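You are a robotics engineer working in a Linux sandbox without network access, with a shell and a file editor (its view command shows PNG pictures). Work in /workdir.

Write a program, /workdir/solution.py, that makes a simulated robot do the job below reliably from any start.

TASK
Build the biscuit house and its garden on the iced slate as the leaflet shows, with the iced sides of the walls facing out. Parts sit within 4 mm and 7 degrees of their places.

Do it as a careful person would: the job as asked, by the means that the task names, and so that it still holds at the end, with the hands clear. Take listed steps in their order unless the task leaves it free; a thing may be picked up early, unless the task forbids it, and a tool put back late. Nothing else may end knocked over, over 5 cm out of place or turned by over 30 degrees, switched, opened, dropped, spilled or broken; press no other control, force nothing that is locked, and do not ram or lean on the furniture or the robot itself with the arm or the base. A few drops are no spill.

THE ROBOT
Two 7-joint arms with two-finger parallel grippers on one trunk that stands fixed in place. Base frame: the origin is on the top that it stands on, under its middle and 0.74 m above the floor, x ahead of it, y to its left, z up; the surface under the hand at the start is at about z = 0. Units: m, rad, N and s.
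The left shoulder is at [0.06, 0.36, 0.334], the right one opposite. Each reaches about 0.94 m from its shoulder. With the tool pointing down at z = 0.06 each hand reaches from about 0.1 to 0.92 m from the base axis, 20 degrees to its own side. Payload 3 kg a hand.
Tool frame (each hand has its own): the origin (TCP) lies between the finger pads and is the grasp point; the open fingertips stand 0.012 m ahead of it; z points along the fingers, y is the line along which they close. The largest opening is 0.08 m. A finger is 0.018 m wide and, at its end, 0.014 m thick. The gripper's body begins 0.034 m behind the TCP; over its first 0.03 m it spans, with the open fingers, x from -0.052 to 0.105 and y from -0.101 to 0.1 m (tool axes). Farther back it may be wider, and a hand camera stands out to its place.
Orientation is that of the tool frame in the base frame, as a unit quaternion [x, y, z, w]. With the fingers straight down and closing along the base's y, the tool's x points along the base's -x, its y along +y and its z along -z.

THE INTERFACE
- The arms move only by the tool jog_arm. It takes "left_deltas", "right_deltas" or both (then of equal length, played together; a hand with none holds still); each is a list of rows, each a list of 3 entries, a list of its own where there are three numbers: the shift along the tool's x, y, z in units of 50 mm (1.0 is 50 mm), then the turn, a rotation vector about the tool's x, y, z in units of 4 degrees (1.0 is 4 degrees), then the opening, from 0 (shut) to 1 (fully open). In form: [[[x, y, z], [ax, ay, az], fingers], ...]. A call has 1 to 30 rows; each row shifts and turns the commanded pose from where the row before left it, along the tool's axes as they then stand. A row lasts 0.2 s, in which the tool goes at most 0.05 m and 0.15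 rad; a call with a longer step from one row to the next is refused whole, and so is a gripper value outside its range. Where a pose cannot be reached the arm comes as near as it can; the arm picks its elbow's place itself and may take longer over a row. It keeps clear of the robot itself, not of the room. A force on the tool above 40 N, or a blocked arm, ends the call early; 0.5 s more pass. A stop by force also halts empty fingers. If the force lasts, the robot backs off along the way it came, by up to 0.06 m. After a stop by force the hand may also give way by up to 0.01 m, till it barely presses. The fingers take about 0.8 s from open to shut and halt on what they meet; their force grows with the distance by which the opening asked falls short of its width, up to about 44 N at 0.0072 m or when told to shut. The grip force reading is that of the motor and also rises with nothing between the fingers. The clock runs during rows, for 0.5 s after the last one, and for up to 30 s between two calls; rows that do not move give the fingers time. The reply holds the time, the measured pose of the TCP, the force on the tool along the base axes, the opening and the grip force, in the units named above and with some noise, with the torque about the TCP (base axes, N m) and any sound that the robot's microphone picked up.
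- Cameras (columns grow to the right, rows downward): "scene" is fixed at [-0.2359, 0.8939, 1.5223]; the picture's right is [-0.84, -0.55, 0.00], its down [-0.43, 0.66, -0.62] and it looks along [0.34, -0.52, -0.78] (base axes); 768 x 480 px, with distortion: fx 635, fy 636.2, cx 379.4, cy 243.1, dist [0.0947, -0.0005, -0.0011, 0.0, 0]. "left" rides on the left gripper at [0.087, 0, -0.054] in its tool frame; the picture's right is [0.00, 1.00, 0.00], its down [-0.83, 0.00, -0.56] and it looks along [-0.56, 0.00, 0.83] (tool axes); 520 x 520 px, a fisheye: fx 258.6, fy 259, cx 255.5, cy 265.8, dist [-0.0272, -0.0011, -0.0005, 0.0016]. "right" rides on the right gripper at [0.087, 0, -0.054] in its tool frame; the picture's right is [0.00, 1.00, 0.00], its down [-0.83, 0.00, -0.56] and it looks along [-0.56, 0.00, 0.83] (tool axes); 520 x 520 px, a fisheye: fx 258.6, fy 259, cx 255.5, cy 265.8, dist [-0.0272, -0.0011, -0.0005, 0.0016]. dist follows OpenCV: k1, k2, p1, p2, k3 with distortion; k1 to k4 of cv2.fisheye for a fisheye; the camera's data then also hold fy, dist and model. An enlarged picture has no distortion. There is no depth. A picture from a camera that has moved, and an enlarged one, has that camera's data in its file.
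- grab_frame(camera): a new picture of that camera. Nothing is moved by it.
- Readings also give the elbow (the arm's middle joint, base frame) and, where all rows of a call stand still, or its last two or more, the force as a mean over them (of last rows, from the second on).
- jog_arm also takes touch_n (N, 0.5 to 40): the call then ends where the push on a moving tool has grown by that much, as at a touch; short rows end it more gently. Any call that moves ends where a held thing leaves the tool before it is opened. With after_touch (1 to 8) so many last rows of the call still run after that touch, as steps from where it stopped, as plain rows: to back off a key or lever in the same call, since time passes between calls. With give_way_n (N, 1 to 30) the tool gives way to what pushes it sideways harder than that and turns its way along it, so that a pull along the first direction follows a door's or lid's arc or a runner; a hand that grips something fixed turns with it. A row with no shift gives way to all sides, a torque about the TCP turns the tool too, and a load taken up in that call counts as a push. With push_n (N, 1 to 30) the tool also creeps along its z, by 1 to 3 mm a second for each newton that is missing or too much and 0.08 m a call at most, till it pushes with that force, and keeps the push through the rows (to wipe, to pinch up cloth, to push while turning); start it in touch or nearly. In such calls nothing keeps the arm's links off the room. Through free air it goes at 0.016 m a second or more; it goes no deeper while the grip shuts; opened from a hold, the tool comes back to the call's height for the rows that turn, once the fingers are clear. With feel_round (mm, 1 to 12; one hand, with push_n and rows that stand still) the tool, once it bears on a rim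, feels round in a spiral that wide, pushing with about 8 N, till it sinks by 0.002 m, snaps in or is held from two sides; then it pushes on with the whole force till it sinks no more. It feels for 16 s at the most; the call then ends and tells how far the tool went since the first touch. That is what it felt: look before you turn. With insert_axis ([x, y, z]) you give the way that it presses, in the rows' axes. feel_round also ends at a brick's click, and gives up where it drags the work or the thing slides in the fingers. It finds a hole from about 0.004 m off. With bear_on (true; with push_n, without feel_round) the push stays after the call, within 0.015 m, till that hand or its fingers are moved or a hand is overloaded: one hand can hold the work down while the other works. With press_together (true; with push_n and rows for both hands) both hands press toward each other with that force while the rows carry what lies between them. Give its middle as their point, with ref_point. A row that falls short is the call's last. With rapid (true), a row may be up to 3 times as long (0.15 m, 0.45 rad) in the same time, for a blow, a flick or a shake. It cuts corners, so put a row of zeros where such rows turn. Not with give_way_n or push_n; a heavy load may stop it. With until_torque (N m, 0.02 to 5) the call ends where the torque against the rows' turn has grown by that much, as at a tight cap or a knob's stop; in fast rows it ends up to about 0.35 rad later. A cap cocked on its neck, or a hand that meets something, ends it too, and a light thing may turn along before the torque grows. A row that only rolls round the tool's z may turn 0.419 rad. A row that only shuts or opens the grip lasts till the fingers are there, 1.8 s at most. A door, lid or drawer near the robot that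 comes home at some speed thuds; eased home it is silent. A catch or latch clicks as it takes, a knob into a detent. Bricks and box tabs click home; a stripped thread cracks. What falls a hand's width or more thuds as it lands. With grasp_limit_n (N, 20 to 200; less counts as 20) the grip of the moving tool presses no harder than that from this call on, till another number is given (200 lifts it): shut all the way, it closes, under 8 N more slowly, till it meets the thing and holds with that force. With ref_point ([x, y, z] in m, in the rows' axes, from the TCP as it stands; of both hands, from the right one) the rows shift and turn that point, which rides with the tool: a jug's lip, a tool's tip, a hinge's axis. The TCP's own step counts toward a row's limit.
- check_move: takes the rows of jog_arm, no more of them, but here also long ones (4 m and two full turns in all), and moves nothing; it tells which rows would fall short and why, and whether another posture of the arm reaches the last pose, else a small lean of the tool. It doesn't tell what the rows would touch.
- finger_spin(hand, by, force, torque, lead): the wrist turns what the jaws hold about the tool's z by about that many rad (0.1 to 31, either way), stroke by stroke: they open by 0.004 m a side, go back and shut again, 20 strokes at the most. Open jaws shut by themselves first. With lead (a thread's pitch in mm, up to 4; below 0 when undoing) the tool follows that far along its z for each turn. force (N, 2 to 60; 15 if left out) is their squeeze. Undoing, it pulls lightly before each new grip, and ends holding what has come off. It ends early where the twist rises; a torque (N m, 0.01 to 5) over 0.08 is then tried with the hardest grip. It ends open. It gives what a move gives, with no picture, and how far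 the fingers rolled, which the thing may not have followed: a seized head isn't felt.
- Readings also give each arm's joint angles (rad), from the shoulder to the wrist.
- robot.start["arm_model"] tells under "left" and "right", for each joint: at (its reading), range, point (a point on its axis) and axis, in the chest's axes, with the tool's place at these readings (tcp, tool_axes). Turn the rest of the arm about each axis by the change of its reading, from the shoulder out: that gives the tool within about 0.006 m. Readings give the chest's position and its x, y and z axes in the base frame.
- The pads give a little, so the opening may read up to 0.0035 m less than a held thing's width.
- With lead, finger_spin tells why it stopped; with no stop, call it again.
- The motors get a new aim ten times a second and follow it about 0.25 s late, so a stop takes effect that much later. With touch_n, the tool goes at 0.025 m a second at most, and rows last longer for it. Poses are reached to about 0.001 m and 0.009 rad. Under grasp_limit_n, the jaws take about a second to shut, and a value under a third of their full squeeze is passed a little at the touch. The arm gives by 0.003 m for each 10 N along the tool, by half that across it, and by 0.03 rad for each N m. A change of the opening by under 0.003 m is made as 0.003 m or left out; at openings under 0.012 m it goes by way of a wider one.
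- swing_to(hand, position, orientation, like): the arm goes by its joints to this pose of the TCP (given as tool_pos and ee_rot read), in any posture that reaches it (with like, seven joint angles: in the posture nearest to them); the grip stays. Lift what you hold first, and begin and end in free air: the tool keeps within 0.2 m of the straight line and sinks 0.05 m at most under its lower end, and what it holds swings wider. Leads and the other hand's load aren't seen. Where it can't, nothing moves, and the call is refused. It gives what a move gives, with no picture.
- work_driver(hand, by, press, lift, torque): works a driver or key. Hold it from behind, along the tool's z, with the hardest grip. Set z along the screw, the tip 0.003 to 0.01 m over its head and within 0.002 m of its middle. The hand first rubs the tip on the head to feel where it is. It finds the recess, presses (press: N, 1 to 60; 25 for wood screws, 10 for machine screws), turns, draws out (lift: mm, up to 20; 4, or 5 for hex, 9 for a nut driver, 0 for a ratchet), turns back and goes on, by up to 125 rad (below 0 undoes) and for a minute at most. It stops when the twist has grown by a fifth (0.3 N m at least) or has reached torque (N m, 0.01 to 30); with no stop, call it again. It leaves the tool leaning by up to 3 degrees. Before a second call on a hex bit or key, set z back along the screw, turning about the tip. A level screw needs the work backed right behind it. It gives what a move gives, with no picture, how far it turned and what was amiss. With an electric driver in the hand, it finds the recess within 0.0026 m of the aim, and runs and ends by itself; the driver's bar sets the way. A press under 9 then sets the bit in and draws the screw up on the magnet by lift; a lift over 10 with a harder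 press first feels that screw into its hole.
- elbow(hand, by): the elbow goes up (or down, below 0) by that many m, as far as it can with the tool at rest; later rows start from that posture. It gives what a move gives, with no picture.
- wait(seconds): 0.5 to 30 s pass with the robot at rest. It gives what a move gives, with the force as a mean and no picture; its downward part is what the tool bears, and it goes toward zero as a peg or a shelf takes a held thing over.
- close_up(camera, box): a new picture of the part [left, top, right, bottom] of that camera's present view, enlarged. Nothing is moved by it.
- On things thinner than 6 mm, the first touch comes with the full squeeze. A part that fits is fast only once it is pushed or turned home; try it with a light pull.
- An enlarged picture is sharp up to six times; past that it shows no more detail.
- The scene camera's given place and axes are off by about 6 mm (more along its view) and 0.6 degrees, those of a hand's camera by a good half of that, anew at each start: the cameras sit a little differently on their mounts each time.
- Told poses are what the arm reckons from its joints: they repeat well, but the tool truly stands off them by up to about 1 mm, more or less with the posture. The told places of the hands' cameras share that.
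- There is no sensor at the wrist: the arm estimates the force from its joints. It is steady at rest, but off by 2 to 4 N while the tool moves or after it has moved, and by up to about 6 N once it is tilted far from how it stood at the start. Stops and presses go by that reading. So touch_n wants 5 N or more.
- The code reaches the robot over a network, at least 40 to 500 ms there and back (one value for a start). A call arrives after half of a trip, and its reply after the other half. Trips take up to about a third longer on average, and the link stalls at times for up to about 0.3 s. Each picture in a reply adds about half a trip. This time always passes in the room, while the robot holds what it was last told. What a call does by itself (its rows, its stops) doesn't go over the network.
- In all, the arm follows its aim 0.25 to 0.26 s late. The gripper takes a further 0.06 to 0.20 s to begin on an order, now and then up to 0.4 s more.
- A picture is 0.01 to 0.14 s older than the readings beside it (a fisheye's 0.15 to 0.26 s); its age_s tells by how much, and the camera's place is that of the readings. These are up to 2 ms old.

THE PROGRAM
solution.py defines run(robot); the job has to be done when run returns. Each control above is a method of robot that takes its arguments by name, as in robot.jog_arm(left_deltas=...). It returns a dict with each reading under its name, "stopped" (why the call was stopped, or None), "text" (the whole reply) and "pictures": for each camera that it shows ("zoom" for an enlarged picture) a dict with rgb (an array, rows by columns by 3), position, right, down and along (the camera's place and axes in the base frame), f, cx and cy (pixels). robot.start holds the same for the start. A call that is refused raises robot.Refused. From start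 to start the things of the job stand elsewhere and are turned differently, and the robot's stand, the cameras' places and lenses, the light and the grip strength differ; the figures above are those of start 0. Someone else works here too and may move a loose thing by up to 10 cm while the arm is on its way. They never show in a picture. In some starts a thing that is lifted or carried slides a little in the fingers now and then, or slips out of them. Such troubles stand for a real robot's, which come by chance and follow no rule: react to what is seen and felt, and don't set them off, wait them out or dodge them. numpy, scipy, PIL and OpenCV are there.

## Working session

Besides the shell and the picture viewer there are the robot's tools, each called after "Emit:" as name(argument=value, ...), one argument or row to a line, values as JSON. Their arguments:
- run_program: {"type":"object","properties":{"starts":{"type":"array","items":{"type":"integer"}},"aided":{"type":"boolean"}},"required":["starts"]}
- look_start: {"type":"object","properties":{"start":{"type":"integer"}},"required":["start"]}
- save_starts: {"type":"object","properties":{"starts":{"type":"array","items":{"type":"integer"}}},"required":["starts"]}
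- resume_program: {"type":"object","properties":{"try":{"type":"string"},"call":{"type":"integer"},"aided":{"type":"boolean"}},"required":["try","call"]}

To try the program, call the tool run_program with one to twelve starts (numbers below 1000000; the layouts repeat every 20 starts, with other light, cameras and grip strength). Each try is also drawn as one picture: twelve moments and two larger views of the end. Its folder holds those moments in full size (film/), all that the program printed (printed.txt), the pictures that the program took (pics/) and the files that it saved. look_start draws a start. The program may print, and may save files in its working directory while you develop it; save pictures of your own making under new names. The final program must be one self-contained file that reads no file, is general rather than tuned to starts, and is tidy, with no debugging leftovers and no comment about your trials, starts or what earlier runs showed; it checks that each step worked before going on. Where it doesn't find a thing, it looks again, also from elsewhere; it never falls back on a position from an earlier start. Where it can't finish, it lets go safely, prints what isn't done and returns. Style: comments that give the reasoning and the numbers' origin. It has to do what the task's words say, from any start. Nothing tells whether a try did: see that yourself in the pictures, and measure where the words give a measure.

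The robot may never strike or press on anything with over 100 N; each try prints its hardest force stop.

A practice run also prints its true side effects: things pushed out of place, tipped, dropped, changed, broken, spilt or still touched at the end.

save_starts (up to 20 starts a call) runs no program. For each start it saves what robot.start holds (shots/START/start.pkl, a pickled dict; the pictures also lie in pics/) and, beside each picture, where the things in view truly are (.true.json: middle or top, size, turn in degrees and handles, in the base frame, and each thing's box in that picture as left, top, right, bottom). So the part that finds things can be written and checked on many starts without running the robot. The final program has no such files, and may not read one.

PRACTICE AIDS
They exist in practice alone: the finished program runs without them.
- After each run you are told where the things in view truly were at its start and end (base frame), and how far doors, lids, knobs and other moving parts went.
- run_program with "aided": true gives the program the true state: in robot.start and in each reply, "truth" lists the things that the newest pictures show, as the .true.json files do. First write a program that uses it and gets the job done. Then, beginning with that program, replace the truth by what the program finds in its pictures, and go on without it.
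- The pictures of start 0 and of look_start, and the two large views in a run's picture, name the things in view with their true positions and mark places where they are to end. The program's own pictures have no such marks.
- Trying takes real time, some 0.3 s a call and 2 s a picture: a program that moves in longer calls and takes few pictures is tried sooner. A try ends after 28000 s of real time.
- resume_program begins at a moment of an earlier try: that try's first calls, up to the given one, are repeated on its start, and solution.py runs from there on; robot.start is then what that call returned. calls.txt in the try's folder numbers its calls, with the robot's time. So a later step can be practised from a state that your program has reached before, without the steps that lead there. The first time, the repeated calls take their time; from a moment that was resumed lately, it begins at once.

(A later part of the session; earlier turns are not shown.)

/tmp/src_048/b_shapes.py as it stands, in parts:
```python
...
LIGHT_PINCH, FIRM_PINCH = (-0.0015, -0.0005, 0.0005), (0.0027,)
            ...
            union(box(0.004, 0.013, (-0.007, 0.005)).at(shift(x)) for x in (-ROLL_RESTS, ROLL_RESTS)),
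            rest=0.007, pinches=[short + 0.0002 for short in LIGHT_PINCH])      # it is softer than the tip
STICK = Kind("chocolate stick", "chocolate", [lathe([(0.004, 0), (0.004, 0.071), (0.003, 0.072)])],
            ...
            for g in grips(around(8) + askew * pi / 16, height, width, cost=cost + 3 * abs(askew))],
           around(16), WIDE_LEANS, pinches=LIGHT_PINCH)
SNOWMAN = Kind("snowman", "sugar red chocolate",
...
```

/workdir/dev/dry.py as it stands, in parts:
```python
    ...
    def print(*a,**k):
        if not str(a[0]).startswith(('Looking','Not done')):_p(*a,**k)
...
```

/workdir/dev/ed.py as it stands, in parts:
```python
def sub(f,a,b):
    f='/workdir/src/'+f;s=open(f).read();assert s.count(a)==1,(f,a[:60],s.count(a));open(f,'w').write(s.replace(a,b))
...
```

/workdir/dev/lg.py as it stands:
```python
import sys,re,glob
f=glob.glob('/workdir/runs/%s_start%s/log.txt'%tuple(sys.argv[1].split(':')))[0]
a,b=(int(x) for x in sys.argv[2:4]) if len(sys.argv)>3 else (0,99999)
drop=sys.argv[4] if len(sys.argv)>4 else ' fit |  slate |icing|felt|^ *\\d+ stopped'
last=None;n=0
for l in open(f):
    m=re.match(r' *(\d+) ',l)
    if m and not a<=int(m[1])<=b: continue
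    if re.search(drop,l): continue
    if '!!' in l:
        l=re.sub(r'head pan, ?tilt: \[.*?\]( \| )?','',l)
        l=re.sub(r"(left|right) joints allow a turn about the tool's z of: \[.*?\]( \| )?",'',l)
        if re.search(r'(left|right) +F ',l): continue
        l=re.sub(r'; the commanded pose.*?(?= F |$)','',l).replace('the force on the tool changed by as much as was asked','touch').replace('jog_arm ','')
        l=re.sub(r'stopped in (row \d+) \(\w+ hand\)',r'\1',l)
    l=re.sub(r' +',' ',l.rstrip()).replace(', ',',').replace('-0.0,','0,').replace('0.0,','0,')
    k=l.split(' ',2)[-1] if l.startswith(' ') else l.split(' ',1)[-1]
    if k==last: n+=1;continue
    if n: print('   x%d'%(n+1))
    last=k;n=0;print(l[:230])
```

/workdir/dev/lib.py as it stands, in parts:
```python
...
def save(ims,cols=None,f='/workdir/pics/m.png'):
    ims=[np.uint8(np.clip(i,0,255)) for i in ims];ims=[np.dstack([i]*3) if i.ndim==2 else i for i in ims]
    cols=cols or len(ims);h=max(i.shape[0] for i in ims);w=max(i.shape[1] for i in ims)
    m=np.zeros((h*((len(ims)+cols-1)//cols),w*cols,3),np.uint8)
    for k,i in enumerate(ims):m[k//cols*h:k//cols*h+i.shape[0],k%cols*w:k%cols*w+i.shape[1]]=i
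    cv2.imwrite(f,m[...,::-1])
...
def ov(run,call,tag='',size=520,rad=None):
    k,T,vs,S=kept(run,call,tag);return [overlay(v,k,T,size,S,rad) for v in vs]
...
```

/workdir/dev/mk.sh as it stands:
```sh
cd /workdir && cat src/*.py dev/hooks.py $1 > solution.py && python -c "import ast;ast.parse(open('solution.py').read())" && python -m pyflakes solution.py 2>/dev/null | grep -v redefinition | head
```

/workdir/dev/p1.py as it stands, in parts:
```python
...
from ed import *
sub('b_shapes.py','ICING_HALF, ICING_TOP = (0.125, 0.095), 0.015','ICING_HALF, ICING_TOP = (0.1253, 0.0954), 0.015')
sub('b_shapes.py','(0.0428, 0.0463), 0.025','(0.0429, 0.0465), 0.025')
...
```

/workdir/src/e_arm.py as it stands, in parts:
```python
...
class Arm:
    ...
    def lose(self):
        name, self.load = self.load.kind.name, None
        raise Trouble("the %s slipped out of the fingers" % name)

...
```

```bash
cd /workdir && export OMP_NUM_THREADS=1; sed -n 153,166p runs/048_start147/log.txt | cut -c1-200; grep "fit wafer" runs/048_start147/log.txt | head -2; python - <<'E'
import sys;sys.path.insert(0,'dev')
from lib import *
fs=sorted(glob.glob('runs/048_start147/k/*confirm_wafer*'));cs=[int(os.path.basename(f)[:4]) for f in fs];print(cs)
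ims=[]
for c in cs[:4]: ims+=ov('048_start147',c,'confirm',600)
save(ims,2)
E
echo; for n in $(seq 140 151); do echo -n "$n: "; grep -A14 -E "DRAW" runs/048_start$n/log.txt | grep pinch | head -3 | awk '{printf "%.4f/%s/%s ",$3,$4,$5}'; echo -n " | "; grep -A14 -E "PLAN wafer" runs/048_start$n/log.txt | grep pinch | head -3 | awk '{printf "%.4f/%s/%s ",$3,$4,$5}';echo -n " | "; grep -A14 -E "PLAN merin" runs/048_start$n/log.txt | grep pinch | head -3 | tail -1| awk '{printf "%.4f/%s/%s ",$3,$4,$5}'; echo; done
```

```text
 353 == FILL wafer roll clock 600.0 real 734
 353 DRAW left 1.96 0.055 [57.7 -0.0 18.1 0.0 -130.0 -0.0]
 363   exact 1 [0.1 0.1 0.  0.1]
 365  confirm wafer roll 0.81 1.0 [0.1 0.0 -0.1 0.0 0.1 0.0]
 371   pinch 0.015300000000000001 0.0154 0.0
 373   pinch 0.0143 0.0145 0.1
 375   pinch 0.013300000000000001 0.0128 0.1
 375  grip 0.0128 0.014 [-0.2 0.5 0.4 0.1 -0.1 -0.0]
 379 == FILL wafer roll clock 650.2 real 776
 379 PLAN wafer roll left 2.2 [13.4 -0.0 18.4 0.0 -150.0 0.0]
 394   exact 3 [0.1 0.1 0.  0.1]
 396  confirm wafer roll 0.07 0.29 [-3.4 -0.4 -0.4 -0.1 0.6 0.1]
 396 TROUBLE the wafer roll is no longer where it was seen
 414  slate views [np.float64(0.94), np.float64(0.89), np.float64(0.9), np.float64(0.97)]
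  59 fit wafer roll 0.6 [0.2588 0.3946 0.0157] True
 447 fit wafer roll 0.35 [0.2527 0.3944 0.0255] True
[365, 396, 469, 492, 550, 589, 645, 668, 724, 747]

140: 0.0153/0.0153/0.0 0.0143/0.0143/0.1 0.0133/0.0135/0.1  | 0.0153/0.0153/0.0 0.0143/0.0143/0.1 0.0133/0.0135/0.4  | 0.0185/0.019/1.2 
141: 0.0153/0.0153/0.0 0.0143/0.0144/0.0 0.0133/0.0135/0.5  | 0.0153/0.0153/0.0 0.0143/0.0141/0.1 0.0133/0.0138/0.6  | 0.0185/0.0189/0.5 
142: 0.0153/0.0154/0.0 0.0143/0.0144/0.1 0.0133/0.0135/0.3  | 0.0153/0.0153/0.2 0.0143/0.0143/0.0 0.0133/0.0137/1.7  | 0.0185/0.0187/0.9 
143: 0.0153/0.0154/0.0 0.0143/0.0142/0.0 0.0133/0.0134/0.4  | 0.0153/0.0154/0.0 0.0143/0.0142/0.1 0.0133/0.0138/0.7  | 0.0185/0.0189/0.7 
144: 0.0153/0.0153/0.1 0.0143/0.0144/0.0 0.0133/0.0136/0.6  | 0.0153/0.0154/0.1 0.0143/0.0144/0.0 0.0133/0.0135/0.4  | 0.0185/0.0188/1.4 
145:  | 0.0153/0.0153/0.1 0.0143/0.0141/0.0 0.0133/0.0135/1.9  | 0.0185/0.0183/0.0 
146: 0.0153/0.0153/0.0 0.0143/0.0143/0.1 0.0133/0.0137/1.5  | 0.0153/0.0153/0.1 0.0143/0.0143/0.0 0.0133/0.0137/1.0  | 0.0185/0.0189/0.9 
147: 0.0153/0.0154/0.0 0.0143/0.0145/0.1 0.0133/0.0128/0.1  |  | 
148: 0.0153/0.0153/0.0 0.0143/0.0144/0.1 0.0133/0.0137/1.2  | 0.0153/0.0153/0.0 0.0143/0.0144/0.0 0.0133/0.0135/0.1  | 0.0185/0.0189/1.0 
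149: 0.0153/0.0153/0.0 0.0143/0.0144/0.3 0.0133/0.0135/0.7  | 0.0153/0.0153/0.0 0.0143/0.0144/0.0 0.0133/0.0138/0.9  | 0.0185/0.0189/1.1 
150: 0.0153/0.0154/0.0 0.0143/0.0143/0.0 0.0133/0.0138/0.6  | 0.0153/0.0154/0.0 0.0143/0.0143/0.0 0.0133/0.0138/0.9  | 0.0185/0.0189/1.0 
151: 0.0153/0.015/0.0 0.0143/0.0141/0.0 0.0133/0.0133/1.0  | 0.0153/0.0154/0.1 0.0143/0.0144/0.1 0.0133/0.0137/1.0  | 0.0185/0.0188/1.0 
```

View /workdir/pics/m.png

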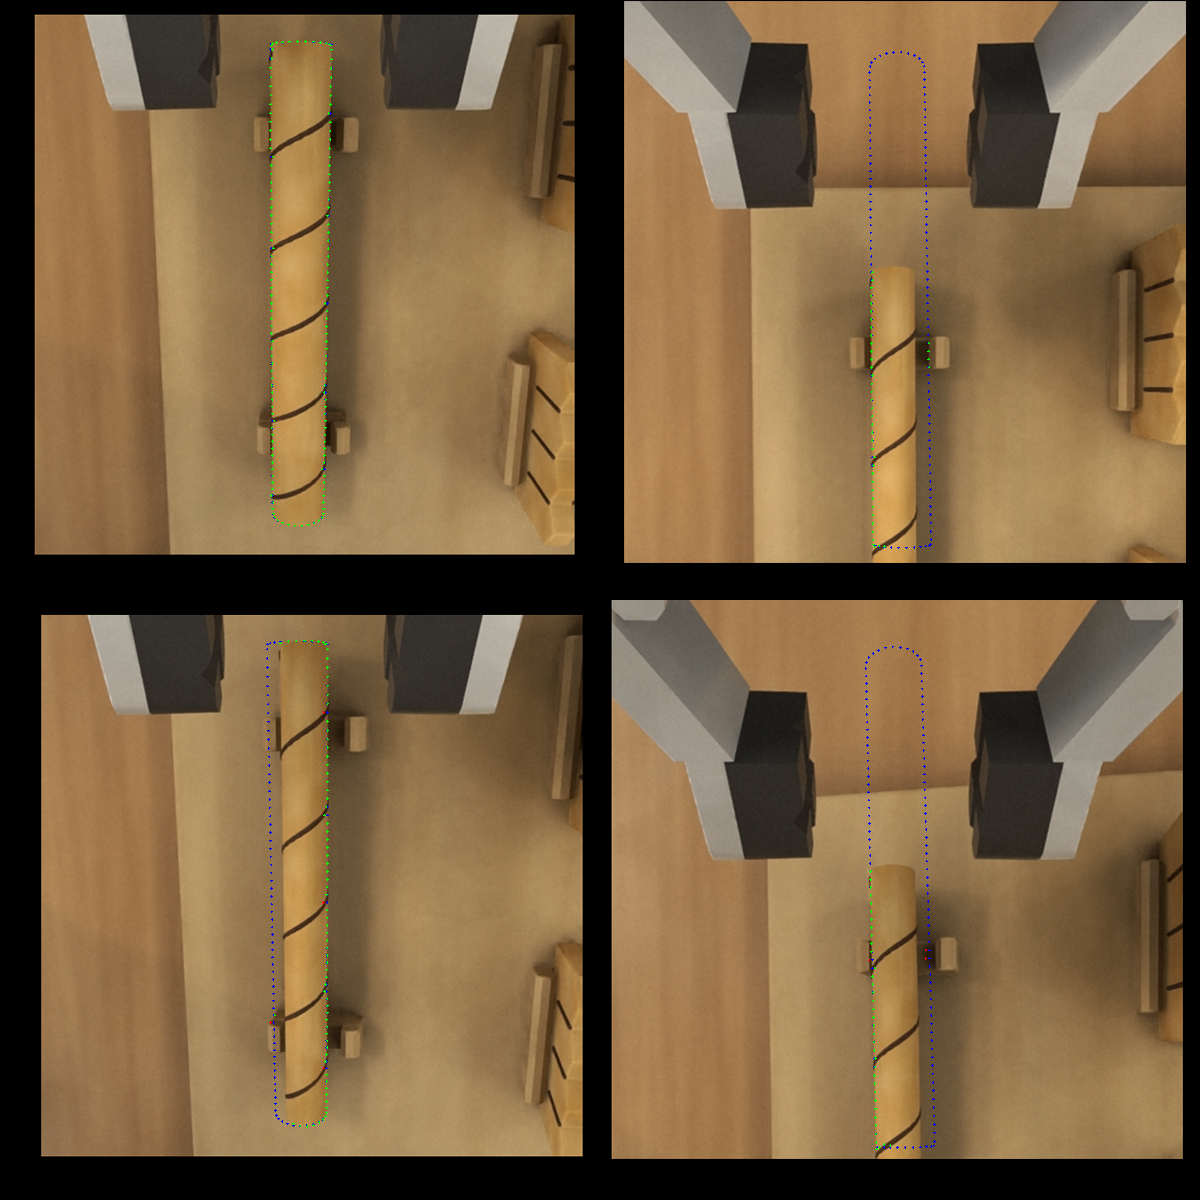

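```bash
cd /workdir && cat > dev/t92.py <<'E'
import glob,re,collections
rows=collections.defaultdict(list)
for f in sorted(glob.glob('/workdir/runs/0[2-9]*/log.txt')):
    L=[l.split() for l in open(f)];run=f.split('/')[-2].replace('_start',':');cur=None
    for i,w in enumerate(L):
        if len(w)<2:continue
        if w[1] in('PLAN','STAGE','MEND'):cur=w[2]
        if w[1]=='DRAW':cur='draw'
        if w[1]=='exact':ex=[float(x) for x in re.findall(r'-?\d+\.\d*',' '.join(w[3:]))]
        if w[1]=='grip' and cur in('draw','wafer','meringue') and L[i-1][1]=='pinch' and L[i-3][1]=='pinch':
            o,g,F=map(float,L[i-1][2:5]);width=float(w[3]);out='ok'
            for v in L[i+1:]:
                if len(v)>2 and v[1]=='==' and cur!='draw':break
                if len(v)>2 and v[1]=='grip':break
                if len(v)>2 and v[1]=='TROUBLE':out=' '.join(v[2:])[-22:];break
            rows[cur,round(1000*(width-o),1)].append((run,round(1000*(g-o)-sum(ex)/len(ex),2),F,w[5],out))
for k in sorted(rows):
    r=rows[k];print(k,len(r),'F',sorted(x[2] for x in r))
    print('    ',[x for x in r if x[4]!='ok' or x[1]<-.3])
E
python dev/t92.py
```

```text
Traceback (most recent call last):
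  File "/workdir/dev/t92.py", line 16, in <module>
    rows[cur,round(1000*(width-o),1)].append((run,round(1000*(g-o)-sum(ex)/len(ex),2),F,w[5],out))
                                                                       ^^
NameError: name 'ex' is not defined. Did you mean: 'hex'?
```

```bash
cd /workdir && sed -i 's/;cur=None$/;cur=None;ex=None/; s/if w\[1\]==.grip. and cur/if w[1]=="grip" and ex and cur/' dev/t92.py && python dev/t92.py
```

```text
('draw', 0.5) 26 F [0.0, 0.1, 0.2, 0.2, 0.3, 0.4, 0.4, 0.4, 0.5, 0.5, 0.6, 0.6, 0.6, 0.7, 0.7, 0.7, 0.7, 0.7, 0.9, 0.9, 1.0, 1.0, 1.1, 1.1, 1.1, 1.2]
     []
('draw', 0.7) 15 F [0.0, 0.1, 0.1, 0.1, 0.1, 0.1, 0.3, 0.4, 0.5, 0.6, 0.6, 0.7, 1.0, 1.2, 1.5]
     [('048:147', -0.58, 0.1, '0.5', 'nger where it was seen'), ('048:147', 0.15, 0.1, '-0.2', 'nger where it was seen'), ('048:147', -0.08, 0.1, '-0.7', 'nger where it was seen'), ('048:147', -0.08, 0.1, '0.0', 'nger where it was seen'), ('048:147', -0.08, 0.0, '-0.3', 'nger where it was seen')]
('meringue', 0.5) 43 F [0.0, 0.1, 0.1, 0.4, 0.5, 0.6, 0.7, 0.8, 0.8, 0.8, 0.8, 0.8, 0.9, 0.9, 0.9, 1.0, 1.0, 1.0, 1.0, 1.0, 1.0, 1.0, 1.0, 1.0, 1.1, 1.1, 1.1, 1.2, 1.2, 1.2, 1.2, 1.2, 1.2, 1.2, 1.2, 1.4, 1.4, 1.5, 1.5, 1.5, 1.7, 1.7, 16.9]
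     [('043:133', -2.9, 16.9, '-0.6', 'ok'), ('043:133', 0.1, 0.1, '-0.0', 'ped out of the fingers'), ('048:145', -0.1, 0.0, '-0.1', 'ped out of the fingers')]
('meringue', 0.8) 1 F [0.2]
     []
('wafer', 0.5) 31 F [0.0, 0.1, 0.1, 0.3, 0.4, 0.4, 0.4, 0.4, 0.4, 0.4, 0.5, 0.6, 0.6, 0.6, 0.6, 0.6, 0.7, 0.7, 0.8, 0.8, 0.8, 0.8, 0.8, 0.9, 1.0, 1.0, 1.1, 1.3, 1.3, 1.6, 1.8]
     [('030:87', -0.2, 0.0, '0.3', 'ped out of the fingers'), ('031:105', 0.2, 0.6, '0.6', 'shifted in the fingers'), ('031:115', 0.1, 0.1, '-0.5', 'ped out of the fingers'), ('034:64', 0.1, 0.4, '-0.2', 'ped out of the fingers'), ('043:126', 0.2, 0.6, '0.2', 'ped out of the fingers')]
('wafer', 0.7) 11 F [0.1, 0.4, 0.4, 0.6, 0.7, 0.9, 0.9, 1.0, 1.0, 1.7, 1.9]
     []
('wafer', 0.8) 1 F [0.2]
     [('030:87', -0.03, 0.2, '-0.5', 'ped out of the fingers')]
('wafer', 1.1) 1 F [0.2]
     []
```

```bash
cd /workdir && python - <<'E'
import sys;sys.path.insert(0,'/workdir/dev')
from ed import *
sub('b_shapes.py','pinches=[short + 0.0002 for short in LIGHT_PINCH])      # it is softer than the tip','pinches=LIGHT_PINCH)')
E
for a in "143 660 670" "148 655 666" "150 505 515" "142 495 530" "146 455 480" "150 780 797"; do set -- $a; echo "== $1"; python dev/lg.py 048:$1 $2 $3 'slate|!!|watcher|remeasure|JUDGE|FILL' | cut -c1-210 | head -12; done
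```

```text
== 143
 663 confirm small star 0.74 1.0 [1.9 -2.1 0.3 -0.1 0.3 0.3]
 666 pinch 0 0.0003 0.0
 666 grip 0.0003 0.032869999999999996 [0.1 0.3 0.5 -0.0 0.0 -0.1]
 669 TROUBLE the fingers did not get hold of the small star
== 148
 659 confirm small star 0.72 1.0 [-1.0 -0.7 0.1 0.0 0.2 -0.2]
 662 pinch 0 0.0 0.1
 662 grip 0.0 0.032869999999999996 [0.9 0.1 0.5 0.1 -0.1 0.2]
 665 TROUBLE the fingers did not get hold of the small star
== 150
 508 confirm medium star 0.83 1.0 [-1.6 0.7 0.3 -0.1 -0.3 0.0]
 511 pinch 0 0.0 16.9
 511 grip 0.0 0.0410875 [-0.3 -0.2 0.0 0.1 -0.2 -0.0]
 514 TROUBLE the fingers did not get hold of the medium star
== 142
 497 stick 0.82 [-0.1 1.1 65.2]
 497 PLAN small star right 1.93 [1.8 -0.0 16.9 0.0 -150.0 -0.0]
 501 confirm small star 0.83 1.0 [-0.3 0.0 0.1 0.0 -0.3 0.0]
 504 pinch 0 0.0304 19.0
 504 grip 0.0304 0.032869999999999996 [-0.2 0.2 -0.3 0.1 0.0 -0.0]
 511 held [(206,0.96),(38,0.34),(56,0.91)] [-0.1,0.7,0.1,0,-0.1,0,0.7,0.5,-0.4,0.7,0.9,-1.4,0,0.7]
 511 held [(204,0.95),(63,0.98),(32,0.47)] [0,0.7,0,-0.1,0,0,-4.3,0.2,3.2,-0.4,4.2,-1.0,-3.6,-3.8]
 511 TROUBLE the small star has shifted in the fingers
 526 loose 0.78 0.79 [0.2 0.1 -1.2 0.8 -0.1 0.0]
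 526 loose 0.65 0.64 [-0.8 0.2 -0.7 0.9 0.5 -0.4]
 526 loose 0.74 0.74 [1.0 0.7 -0.8 0.5 0.1 0.2]
 526 stick 0.86 [ 0.6 0.3 64.4]
== 146
 455 PLAN large star left 2.51 [-1.1 -1.9 17.0 -132.4 -76.4 -48.2]
 462 confirm large star 0.81 1.0 [1.9 -1.9 0.3 -0.2 -0.2 0.5]
 466 pinch 0 0.0481 19.8
 466 grip 0.0481 0.049305 [1.0 0.0 0.2 0.2 0.3 0.1]
 470 no route right
 476 held [(222,0.93),(103,1.0),(47,0.98)] [3.7,3.5,0.7,0,0,0.5,2.3,2.1,-0.5,0.2,0.3,-0.1,-3.9,-1.6]
 476 TROUBLE the large star has shifted in the fingers
== 150
 784 pinch 0 0.047 17.7
 784 grip 0.047 0.05 [-0.0 0.0 -0.7 -0.2 -0.2 -0.4]
 791 no route left
 795 held [(333,0.89),(77,0.99),(45,0.89)] [0.8,0.5,0.8,-0.1,-0.2,-0.1,0.1,-0.1,0.5,-0.3,-2.1,-0.9,0,-0.0]
 795 TROUBLE the fence has shifted in the fingers
```

```bash
cd /workdir && python dev/lg.py 048:151 155 240 'slate|!!|watcher|held' | cut -c1-190 | head -40; echo;  python dev/lg.py 048:145 905 990 'slate|!!|watcher|remeasure|fit|fallen' | cut -c1-190 | head -40
```

```text
 158 pinch 0 0.0061 17.0
 158 grip 0.0061 0.006 [-0.0 -0.0 -0.3 -0.3 -0.0 0.2]
 176 seated wall [0.1 0.5 -0.3 0.2 0.1 0.1]
 181 remeasure wall 0.84 [0.2 -0.0 -0.7 -0.8 0.1 -0.1]
 181 JUDGE wall [0.2 -0.0 -0.7 -0.8 0.1 -0.1] [0.0008 0.0144] True
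 181 == FILL wall clock 348.2 real 469
 181 PLAN wall right 0.54 [-0.0 0.0 49.5 -0.0 180.0 -0.0]
 189 confirm wall 0.65 0.8 [-2.3 -0.0 0.5 -0.2 -0.6 -0.3]
 194 pinch 0 0.0061 16.8
 194 grip 0.0061 0.006 [0.3 0.3 -0.4 -0.1 0.1 0.4]
 216 seated wall [0.1 -0.5 -0.3 0.3 0.2 -0.2]
 221 remeasure wall 0.98 [-0.2 -0.0 -0.7 0.2 0.2 -0.3]
 221 JUDGE wall [-0.2 -0.0 -0.7 0.2 0.2 -0.3] [0.0007 0.0069] True
 238 remeasure round window gable 0.96 [0.4 0.6 -0.3 8.7 -0.1 0.0]
 238 JUDGE round window gable [0.4 0.6 -0.3 8.7 -0.1 0.0] [0.0062 0.152 ] False
 238 remeasure door gable 0.89 [-0.1 0.1 -0.8 -0.0 0.1 0.4]
 238 JUDGE door gable [-0.1 0.1 -0.8 -0.0 0.1 0.4] [0.0008 0.0074] True
 238 remeasure wall 0.91 [-0.1 0.4 -0.7 -0.2 0.1 -0.1]
 238 JUDGE wall [-0.1 0.4 -0.7 -0.2 0.1 -0.1] [0.0009 0.0047] True
 238 remeasure wall 0.94 [0.3 -0.1 -0.4 -0.1 -0.0 -0.3]
 238 JUDGE wall [0.3 -0.1 -0.4 -0.1 -0.0 -0.3] [0.0005 0.0058] True
 238 == FILL round window gable clock 457.0 real 581
 238 MEND round window gable [0.0062 0.152 ] ('left',np.float64(0.39),'[-0.0 -0.0 81.5 0.0 180.0 0.0]')

 913 == FILL tiny star clock 1682.2 real 2083
 913 PLAN tiny star right 1.58 [-0.0 -0.0 14.0 -90.0 155.9 0.0]
 916 confirm tiny star 0.77 1.0 [2.1 0.8 0.2 0.1 0.0 -1.1]
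 921 pinch 0 0.0228 18.8
 921 grip 0.0228 0.0246525 [-0.1 -0.3 0.0 0.2 0.0 0.1]
 928 held [(312,0.83),(24,1.0),(14,0.86)] [2.5,-1.5,-1.0,-0.1,0,0.1,-1.3,1.0,0.5,0.1,-1.3,1.8,-1.1,-0.0]
 932 held [(190,0.81),(25,1.0),(15,1.0)] [1.2,-1.4,-0.3,-0.1,-0.1,0.1,0.2,0,0.1,0,0,-0.4,-0.7,0.4]
 932 stick 1.0 [-0.6 0.9 64.6]
 939 held [(140,0.86),(16,1.0),(14,0.93)] [0.7,-0.9,0.3,-0.1,0,0,0.1,0.1,-0.2,0,0.1,0.2,-0.7,0.4]
 939 seated tiny star [-0.4 0.5 -0.6 0.0 0.0 -0.1]
 944 stick 1.0 [-1.4 0.9 65.1]
 944 loose 0.72 0.72 [-1.2 0.6 -1.0 -0.0 -0.9 -11.1]
 944 JUDGE tiny star [-1.3 0.6 -0.9 -0.0 -0.1 -10.6] [0.0017 0.1855] False
 961 JUDGE round window gable [0.1 0.0 -1.1 0.2 0.3 -0.1] [0.0011 0.006 ] True
 961 loose 0.72 0.77 [0.1 0.1 -1.1 0.3 -0.3 0.4]
 961 JUDGE door gable [-0.0 -0.0 -0.9 0.1 -0.2 0.3] [0.001 0.007] True
 961 loose 0.77 0.77 [-0.0 0.6 0.3 -0.1 0.6 -0.0]
 961 JUDGE roof [-0.0 0.6 0.3 -0.1 0.6 -0.0] [0.0007 0.0104] True
 961 JUDGE roof [-1.1 0.9 -0.5 0.3 -0.3 -0.1] [0.0015 0.0076] True
 961 JUDGE wafer roll [0.1 0.4 -0.2 -0.3 0.1 0.0] [0.0005 0.006 ] True
 961 stick 0.97 [-1.2 0.6 65.1]
 961 JUDGE large star [0.7 -0.5 -1.2 0.1 0.3 -0.4] [0.0015 0.009 ] True
 961 loose 0.78 0.72 [0.3 -0.3 -0.7 0.9 -1.5 -0.4]
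 961 JUDGE medium star [0.5 -0.1 -0.7 0.4 -0.3 59.5] [0.0009 0.0112] True
 961 JUDGE small star [-1.1 0.3 -0.8 -0.6 -0.4 7.1] [0.0015 0.1247] False
 961 JUDGE tiny star [-1.4 0.6 -0.9 -0.0 -0.0 -9.4] [0.0018 0.1634] False
 961 == FILL small star clock 1764.5 real 2162
 961 MEND small star [0.0015 0.1247] ('left',np.float64(1.62),'[-0.6 -0.0 15.4 179.3 -0.0 15.7]')
 965 confirm small star 0.32 0.63 [-0.9 0.1 0.1 -0.1 0.0 1.2]
 970 pinch 0 0.0318 17.7
 970 grip 0.0318 0.032869999999999996 [-0.4 0.3 -0.2 -0.1 0.1 -0.0]
 974 held [(195,0.87),(3,0.25),(7,0.58)] [-0.7,1.7,-0.1,0,0.1,0.1,-0.7,0.3,0.6,-0.1,0.7,0,0.5,0.2]
 974 held [(195,0.87),(0,0.0),(7,0.5)] [-0.7,1.7,-0.2,0,0.1,0.1,-0.5,-0.4,-0.6,0.2,-1.8,5.9,0.5,0.1]
 977 held [(232,0.89),(31,1.0),(22,0.95)] [-0.9,1.3,0.1,0,0.2,0.3,0.8,0,-0.5,0,-0.9,0.7,0.4,-0.2]
 977 stick 0.86 [-1.1 -0.4 64.5]
 983 held [(226,0.88),(34,0.88),(24,0.83)] [-0.7,1.3,0.1,0.1,0.2,0.3,0.1,0.1,-0.3,0,-0.6,0.7,-0.3,0.0]
 983 seated small star [-0.0 0.1 0.1 0.3 0.4 -0.6]
 988 stick 0.93 [ 0.9 -0.8 65.2]
 988 loose 0.75 0.72 [0.7 0.6 -0.7 1.0 0.1 0.2]
 988 JUDGE small star [0.7 0.6 -0.7 0.3 -0.0 0.2] [0.0011 0.0062] True
```

```bash
cd /workdir && export OMP_NUM_THREADS=1; for a in "143 small" "148 small" "150 medium"; do set -- $a; grep -E "fit $2 star.*True|PLAN $2" runs/048_start$1/log.txt | cut -c1-120; done; sed -n 663,669p runs/048_start143/trace.txt | cut -c1-230;  python - <<'E'
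import sys;sys.path.insert(0,'dev')
from lib import *
ims=[]
for r,c in((143,663),(148,659),(150,508)): ims+=ov('048_start%d'%r,c,'confirm',420,.04)
save(ims,3)
E
```

```text
  59 fit small star 0.65 [ 0.2797 -0.2314  0.0091] True
 335 fit small star 0.64 [ 0.2796 -0.2312  0.009 ] True
 415 fit small star 0.66 [ 0.2797 -0.2314  0.0091] True
 655 PLAN small star left 1.51 [0.6 -0.0 15.4 -179.3 0.0 15.7]
 719 fit small star 0.67 [ 0.3089 -0.2817  0.0087] True
 719 PLAN small star left 1.55 [0.3 -0.5 15.4 -151.1 87.3 13.2]
  56 fit small star 0.64 [ 0.28   -0.2315  0.0091] True
 565 fit small star 0.63 [ 0.28   -0.2313  0.009 ] True
 621 fit small star 0.65 [ 0.2799 -0.2314  0.009 ] True
 652 PLAN small star left 1.46 [1.2 -0.0 16.4 -177.3 0.0 31.3]
 716 fit small star 0.65 [ 0.2777 -0.3218  0.0088] True
 716 PLAN small star left 2.44 [1.2 -0.0 16.4 -177.3 0.0 31.3]
  61 fit medium star 0.59 [ 0.2815 -0.2928  0.009 ] True
 504 PLAN medium star right 1.87 [1.7 -0.0 16.9 0.0 -150.0 -0.0]
 562 fit medium star 0.67 [ 0.3469 -0.3527  0.0193] True
 562 PLAN medium star right 1.77 [-0.6 1.0 16.4 81.0 140.4 -14.3]
665 1080.8 1387 jog_arm left [283.1 -232.3 24.9 170.6 46.1 -14.9] [ 0.878  0.761  0.312  1.871 -0.08   0.525 -1.438] None 0.0432 [2.9, -0.1, 0.7] []
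666 1083.4 1389 jog_arm left [283.1 -232.2 24.9 170.6 46.1 -14.9] [ 0.878  0.761  0.312  1.873 -0.08   0.524 -1.438] None 0.0003 [2.9, -0.1, 0.7] []
667 1085.2 1390 jog_arm left [283.1 -232.2 24.9 170.6 46.1 -14.9] [ 0.878  0.761  0.312  1.873 -0.08   0.524 -1.438] None 0.0429 [2.9, -0.1, 0.8] []
668 1087.2 1395 jog_arm left [283.2 -232.5 49.7 170.6 46.1 -14.9] [ 0.883  0.702  0.309  1.89  -0.045  0.559 -1.452] None 0.0429 [0.9, -0.3, 1.0] []
669 1088.2 1395 jog_arm left [283.0 -231.5 84.4 170.7 46.1 -14.7] [ 0.864  0.628  0.332  1.911 -0.035  0.614 -1.45 ] None 0.0429 [0.7, -0.7, 0.5] []
670 1090.0 1397 jog_arm left [283.1 -231.6 84.7 170.6 46.1 -14.9] [ 0.864  0.628  0.333  1.911 -0.035  0.614 -1.45 ] None 0.0798 [1.0, -0.9, 0.5] []
671 1091.8 1398 jog_arm left [282.8 -231.7 240.3 170.7 46.1 -14.7] [ 0.791  0.361  0.415  1.874  0.035  0.911 -1.452] None 0.0798 [2.3, -0.2, 0.7] []
```

View /workdir/pics/m.png

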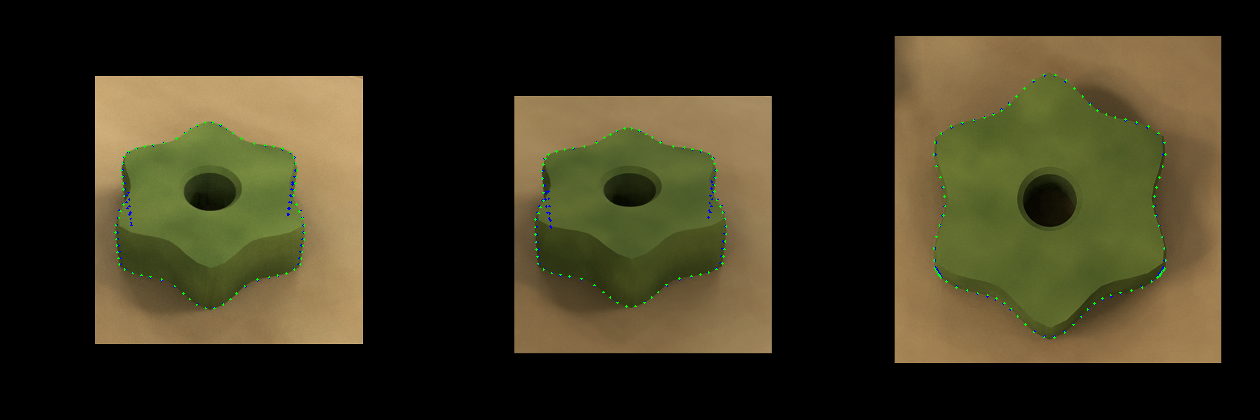

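```bash
cd /workdir && for d in runs/0{23,31,43,48}_start*; do grep -A1 "SLIP at" $d/log.txt | grep -v '^--' | paste - - | sed -E 's/other \[.*clock [0-9.]*//; s/slipped out of the fingers//' | awk -v d=$(basename $d) '{print d,$4,$5,$6,$7,$8,$(NF-1),$NF}'; done; cat src/a_head.py
```

```text
023_start63 jog_arm left [457.9 392.9 211.5 window gable
023_start68 swing_to right [441.2 -158.4 241.8 chocolate stick
023_start74 jog_arm right [421.6 -164.9 225.2 the roof
023_start74 swing_to left [393.5 -12.9 245.2 medium star
031_start101 swing_to right [426.1 -241.2 241.8 the roof
031_start107 jog_arm left [279.9 -160.2 110.8 large star
031_start111 jog_arm right [421.3 -359.0 133.1 the roof
031_start111 jog_arm right [424.1 -359.2 59.0 the roof
031_start117 swing_to left [340.9 -106.0 240.1 window gable
031_start117 jog_arm right [346.3 301.4 239.3 door gable
043_start121 swing_to left [419.0 240.1 200.4 the snowman
043_start123 jog_arm right [420.4 -164.8 198.1 the roof
043_start124 swing_to left [274.4 44.4 240.5 door gable
043_start124 jog_arm right [421.3 -255.2 58.5 the roof
043_start136 jog_arm right [418.6 -260.5 160.5 the roof
043_start136 jog_arm left [251.8 -137.1 216.2 large star
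043_start137 jog_arm left [411.0 174.6 79.2 the wall
043_start137 jog_arm right [410.3 169.9 239.9 the wall
048_start140 jog_arm left [459.2 173.8 240.1 the wall
048_start140 jog_arm right [420.3 -361.3 61.5 the roof
048_start143 jog_arm right [420.4 -164.0 59.8 the roof
048_start143 jog_arm right [418.8 -165.8 58.3 the roof
048_start149 jog_arm left [318.7 36.6 187.4 the wall
048_start149 jog_arm right [413.6 -241.4 240.5 the roof
048_start149 jog_arm right [413.6 -239.6 61.3 the roof
"""Builds the biscuit house and its garden on the iced slate, in the leaflet's order.

The hand cameras are first calibrated on the slate. Every part is then found by its colour,
measured by fitting its outline, taken with a grasp that suits both its rack and its place,
measured again in the fingers together with the slate, and lowered under a force guard.
Lengths are in m, angles in rad, poses are 4x4 matrices in the base frame.
"""
import functools
import heapq
import itertools
import math
from math import pi, radians

import cv2
import numpy as np
from numpy.linalg import inv, norm
from scipy.ndimage import maximum_filter1d
from scipy.optimize import least_squares
from scipy.spatial.transform import Rotation

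HANDS = ("left", "right")
OTHER = {"left": "right", "right": "left"}
X, Y, Z = np.eye(3)


class Trouble(Exception):
    """A step did not work; the caller looks again and retries."""


class Impasse(Trouble):
    """There is nothing left to try, unless a new look shows things otherwise."""


def note(*words):
    pass


keep = show = note


# ---------------------------------------------------------------- poses

def shift(x=0.0, y=0.0, z=0.0):
    T = np.eye(4)
    T[:3, 3] = x, y, z
    return T


def turn(rotvec):
    T = np.eye(4)
    T[:3, :3] = Rotation.from_rotvec(rotvec).as_matrix()
    return T


def planar(x, y, z, yaw=0.0):
    return shift(x, y, z) @ turn(yaw * Z)


def raised(pose, height):
    return shift(z=height) @ pose


def apply(T, points):
    return np.asarray(points, float) @ T[:3, :3].T + T[:3, 3]


def rotvec_of(T):
    return Rotation.from_matrix(T[:3, :3]).as_rotvec()


def yaw_of(T):
    return math.atan2(T[1, 0], T[0, 0])


def unit(v):
    return v / (norm(v, axis=-1, keepdims=True) + 1e-12)


def level(heading):
    return np.array([math.cos(heading), math.sin(heading), 0.0])


def tool_down(heading, lean=0.0):
    """Fingers down, the camera looking along `heading`; a lean above 0 tips the wrist that way."""
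    return turn(heading * Z) @ turn((pi + lean) * Y)


def nudge(six):
    """The pose for a shift (first three numbers) and a rotation vector (last three)."""
    return shift(*six[:3]) @ turn(six[3:])


def blend(A, B, share):
    """The pose that lies so far on the straight way from A to B."""
    T = A @ turn(share * rotvec_of(inv(A) @ B))
    T[:3, 3] += share * (B[:3, 3] - A[:3, 3])
    return T


def apart(A, B):
    """Distance and angle between two poses."""
    return norm(A[:3, 3] - B[:3, 3]), norm(rotvec_of(inv(A) @ B))


def is_within(errors, limits):
    return all(error < limit for error, limit in zip(errors, limits))
```

```bash
cd /workdir && sh dev/mk.sh && rm -rf /tmp/src_049 && cp -r src /tmp/src_049
```

```text
(no output)
```

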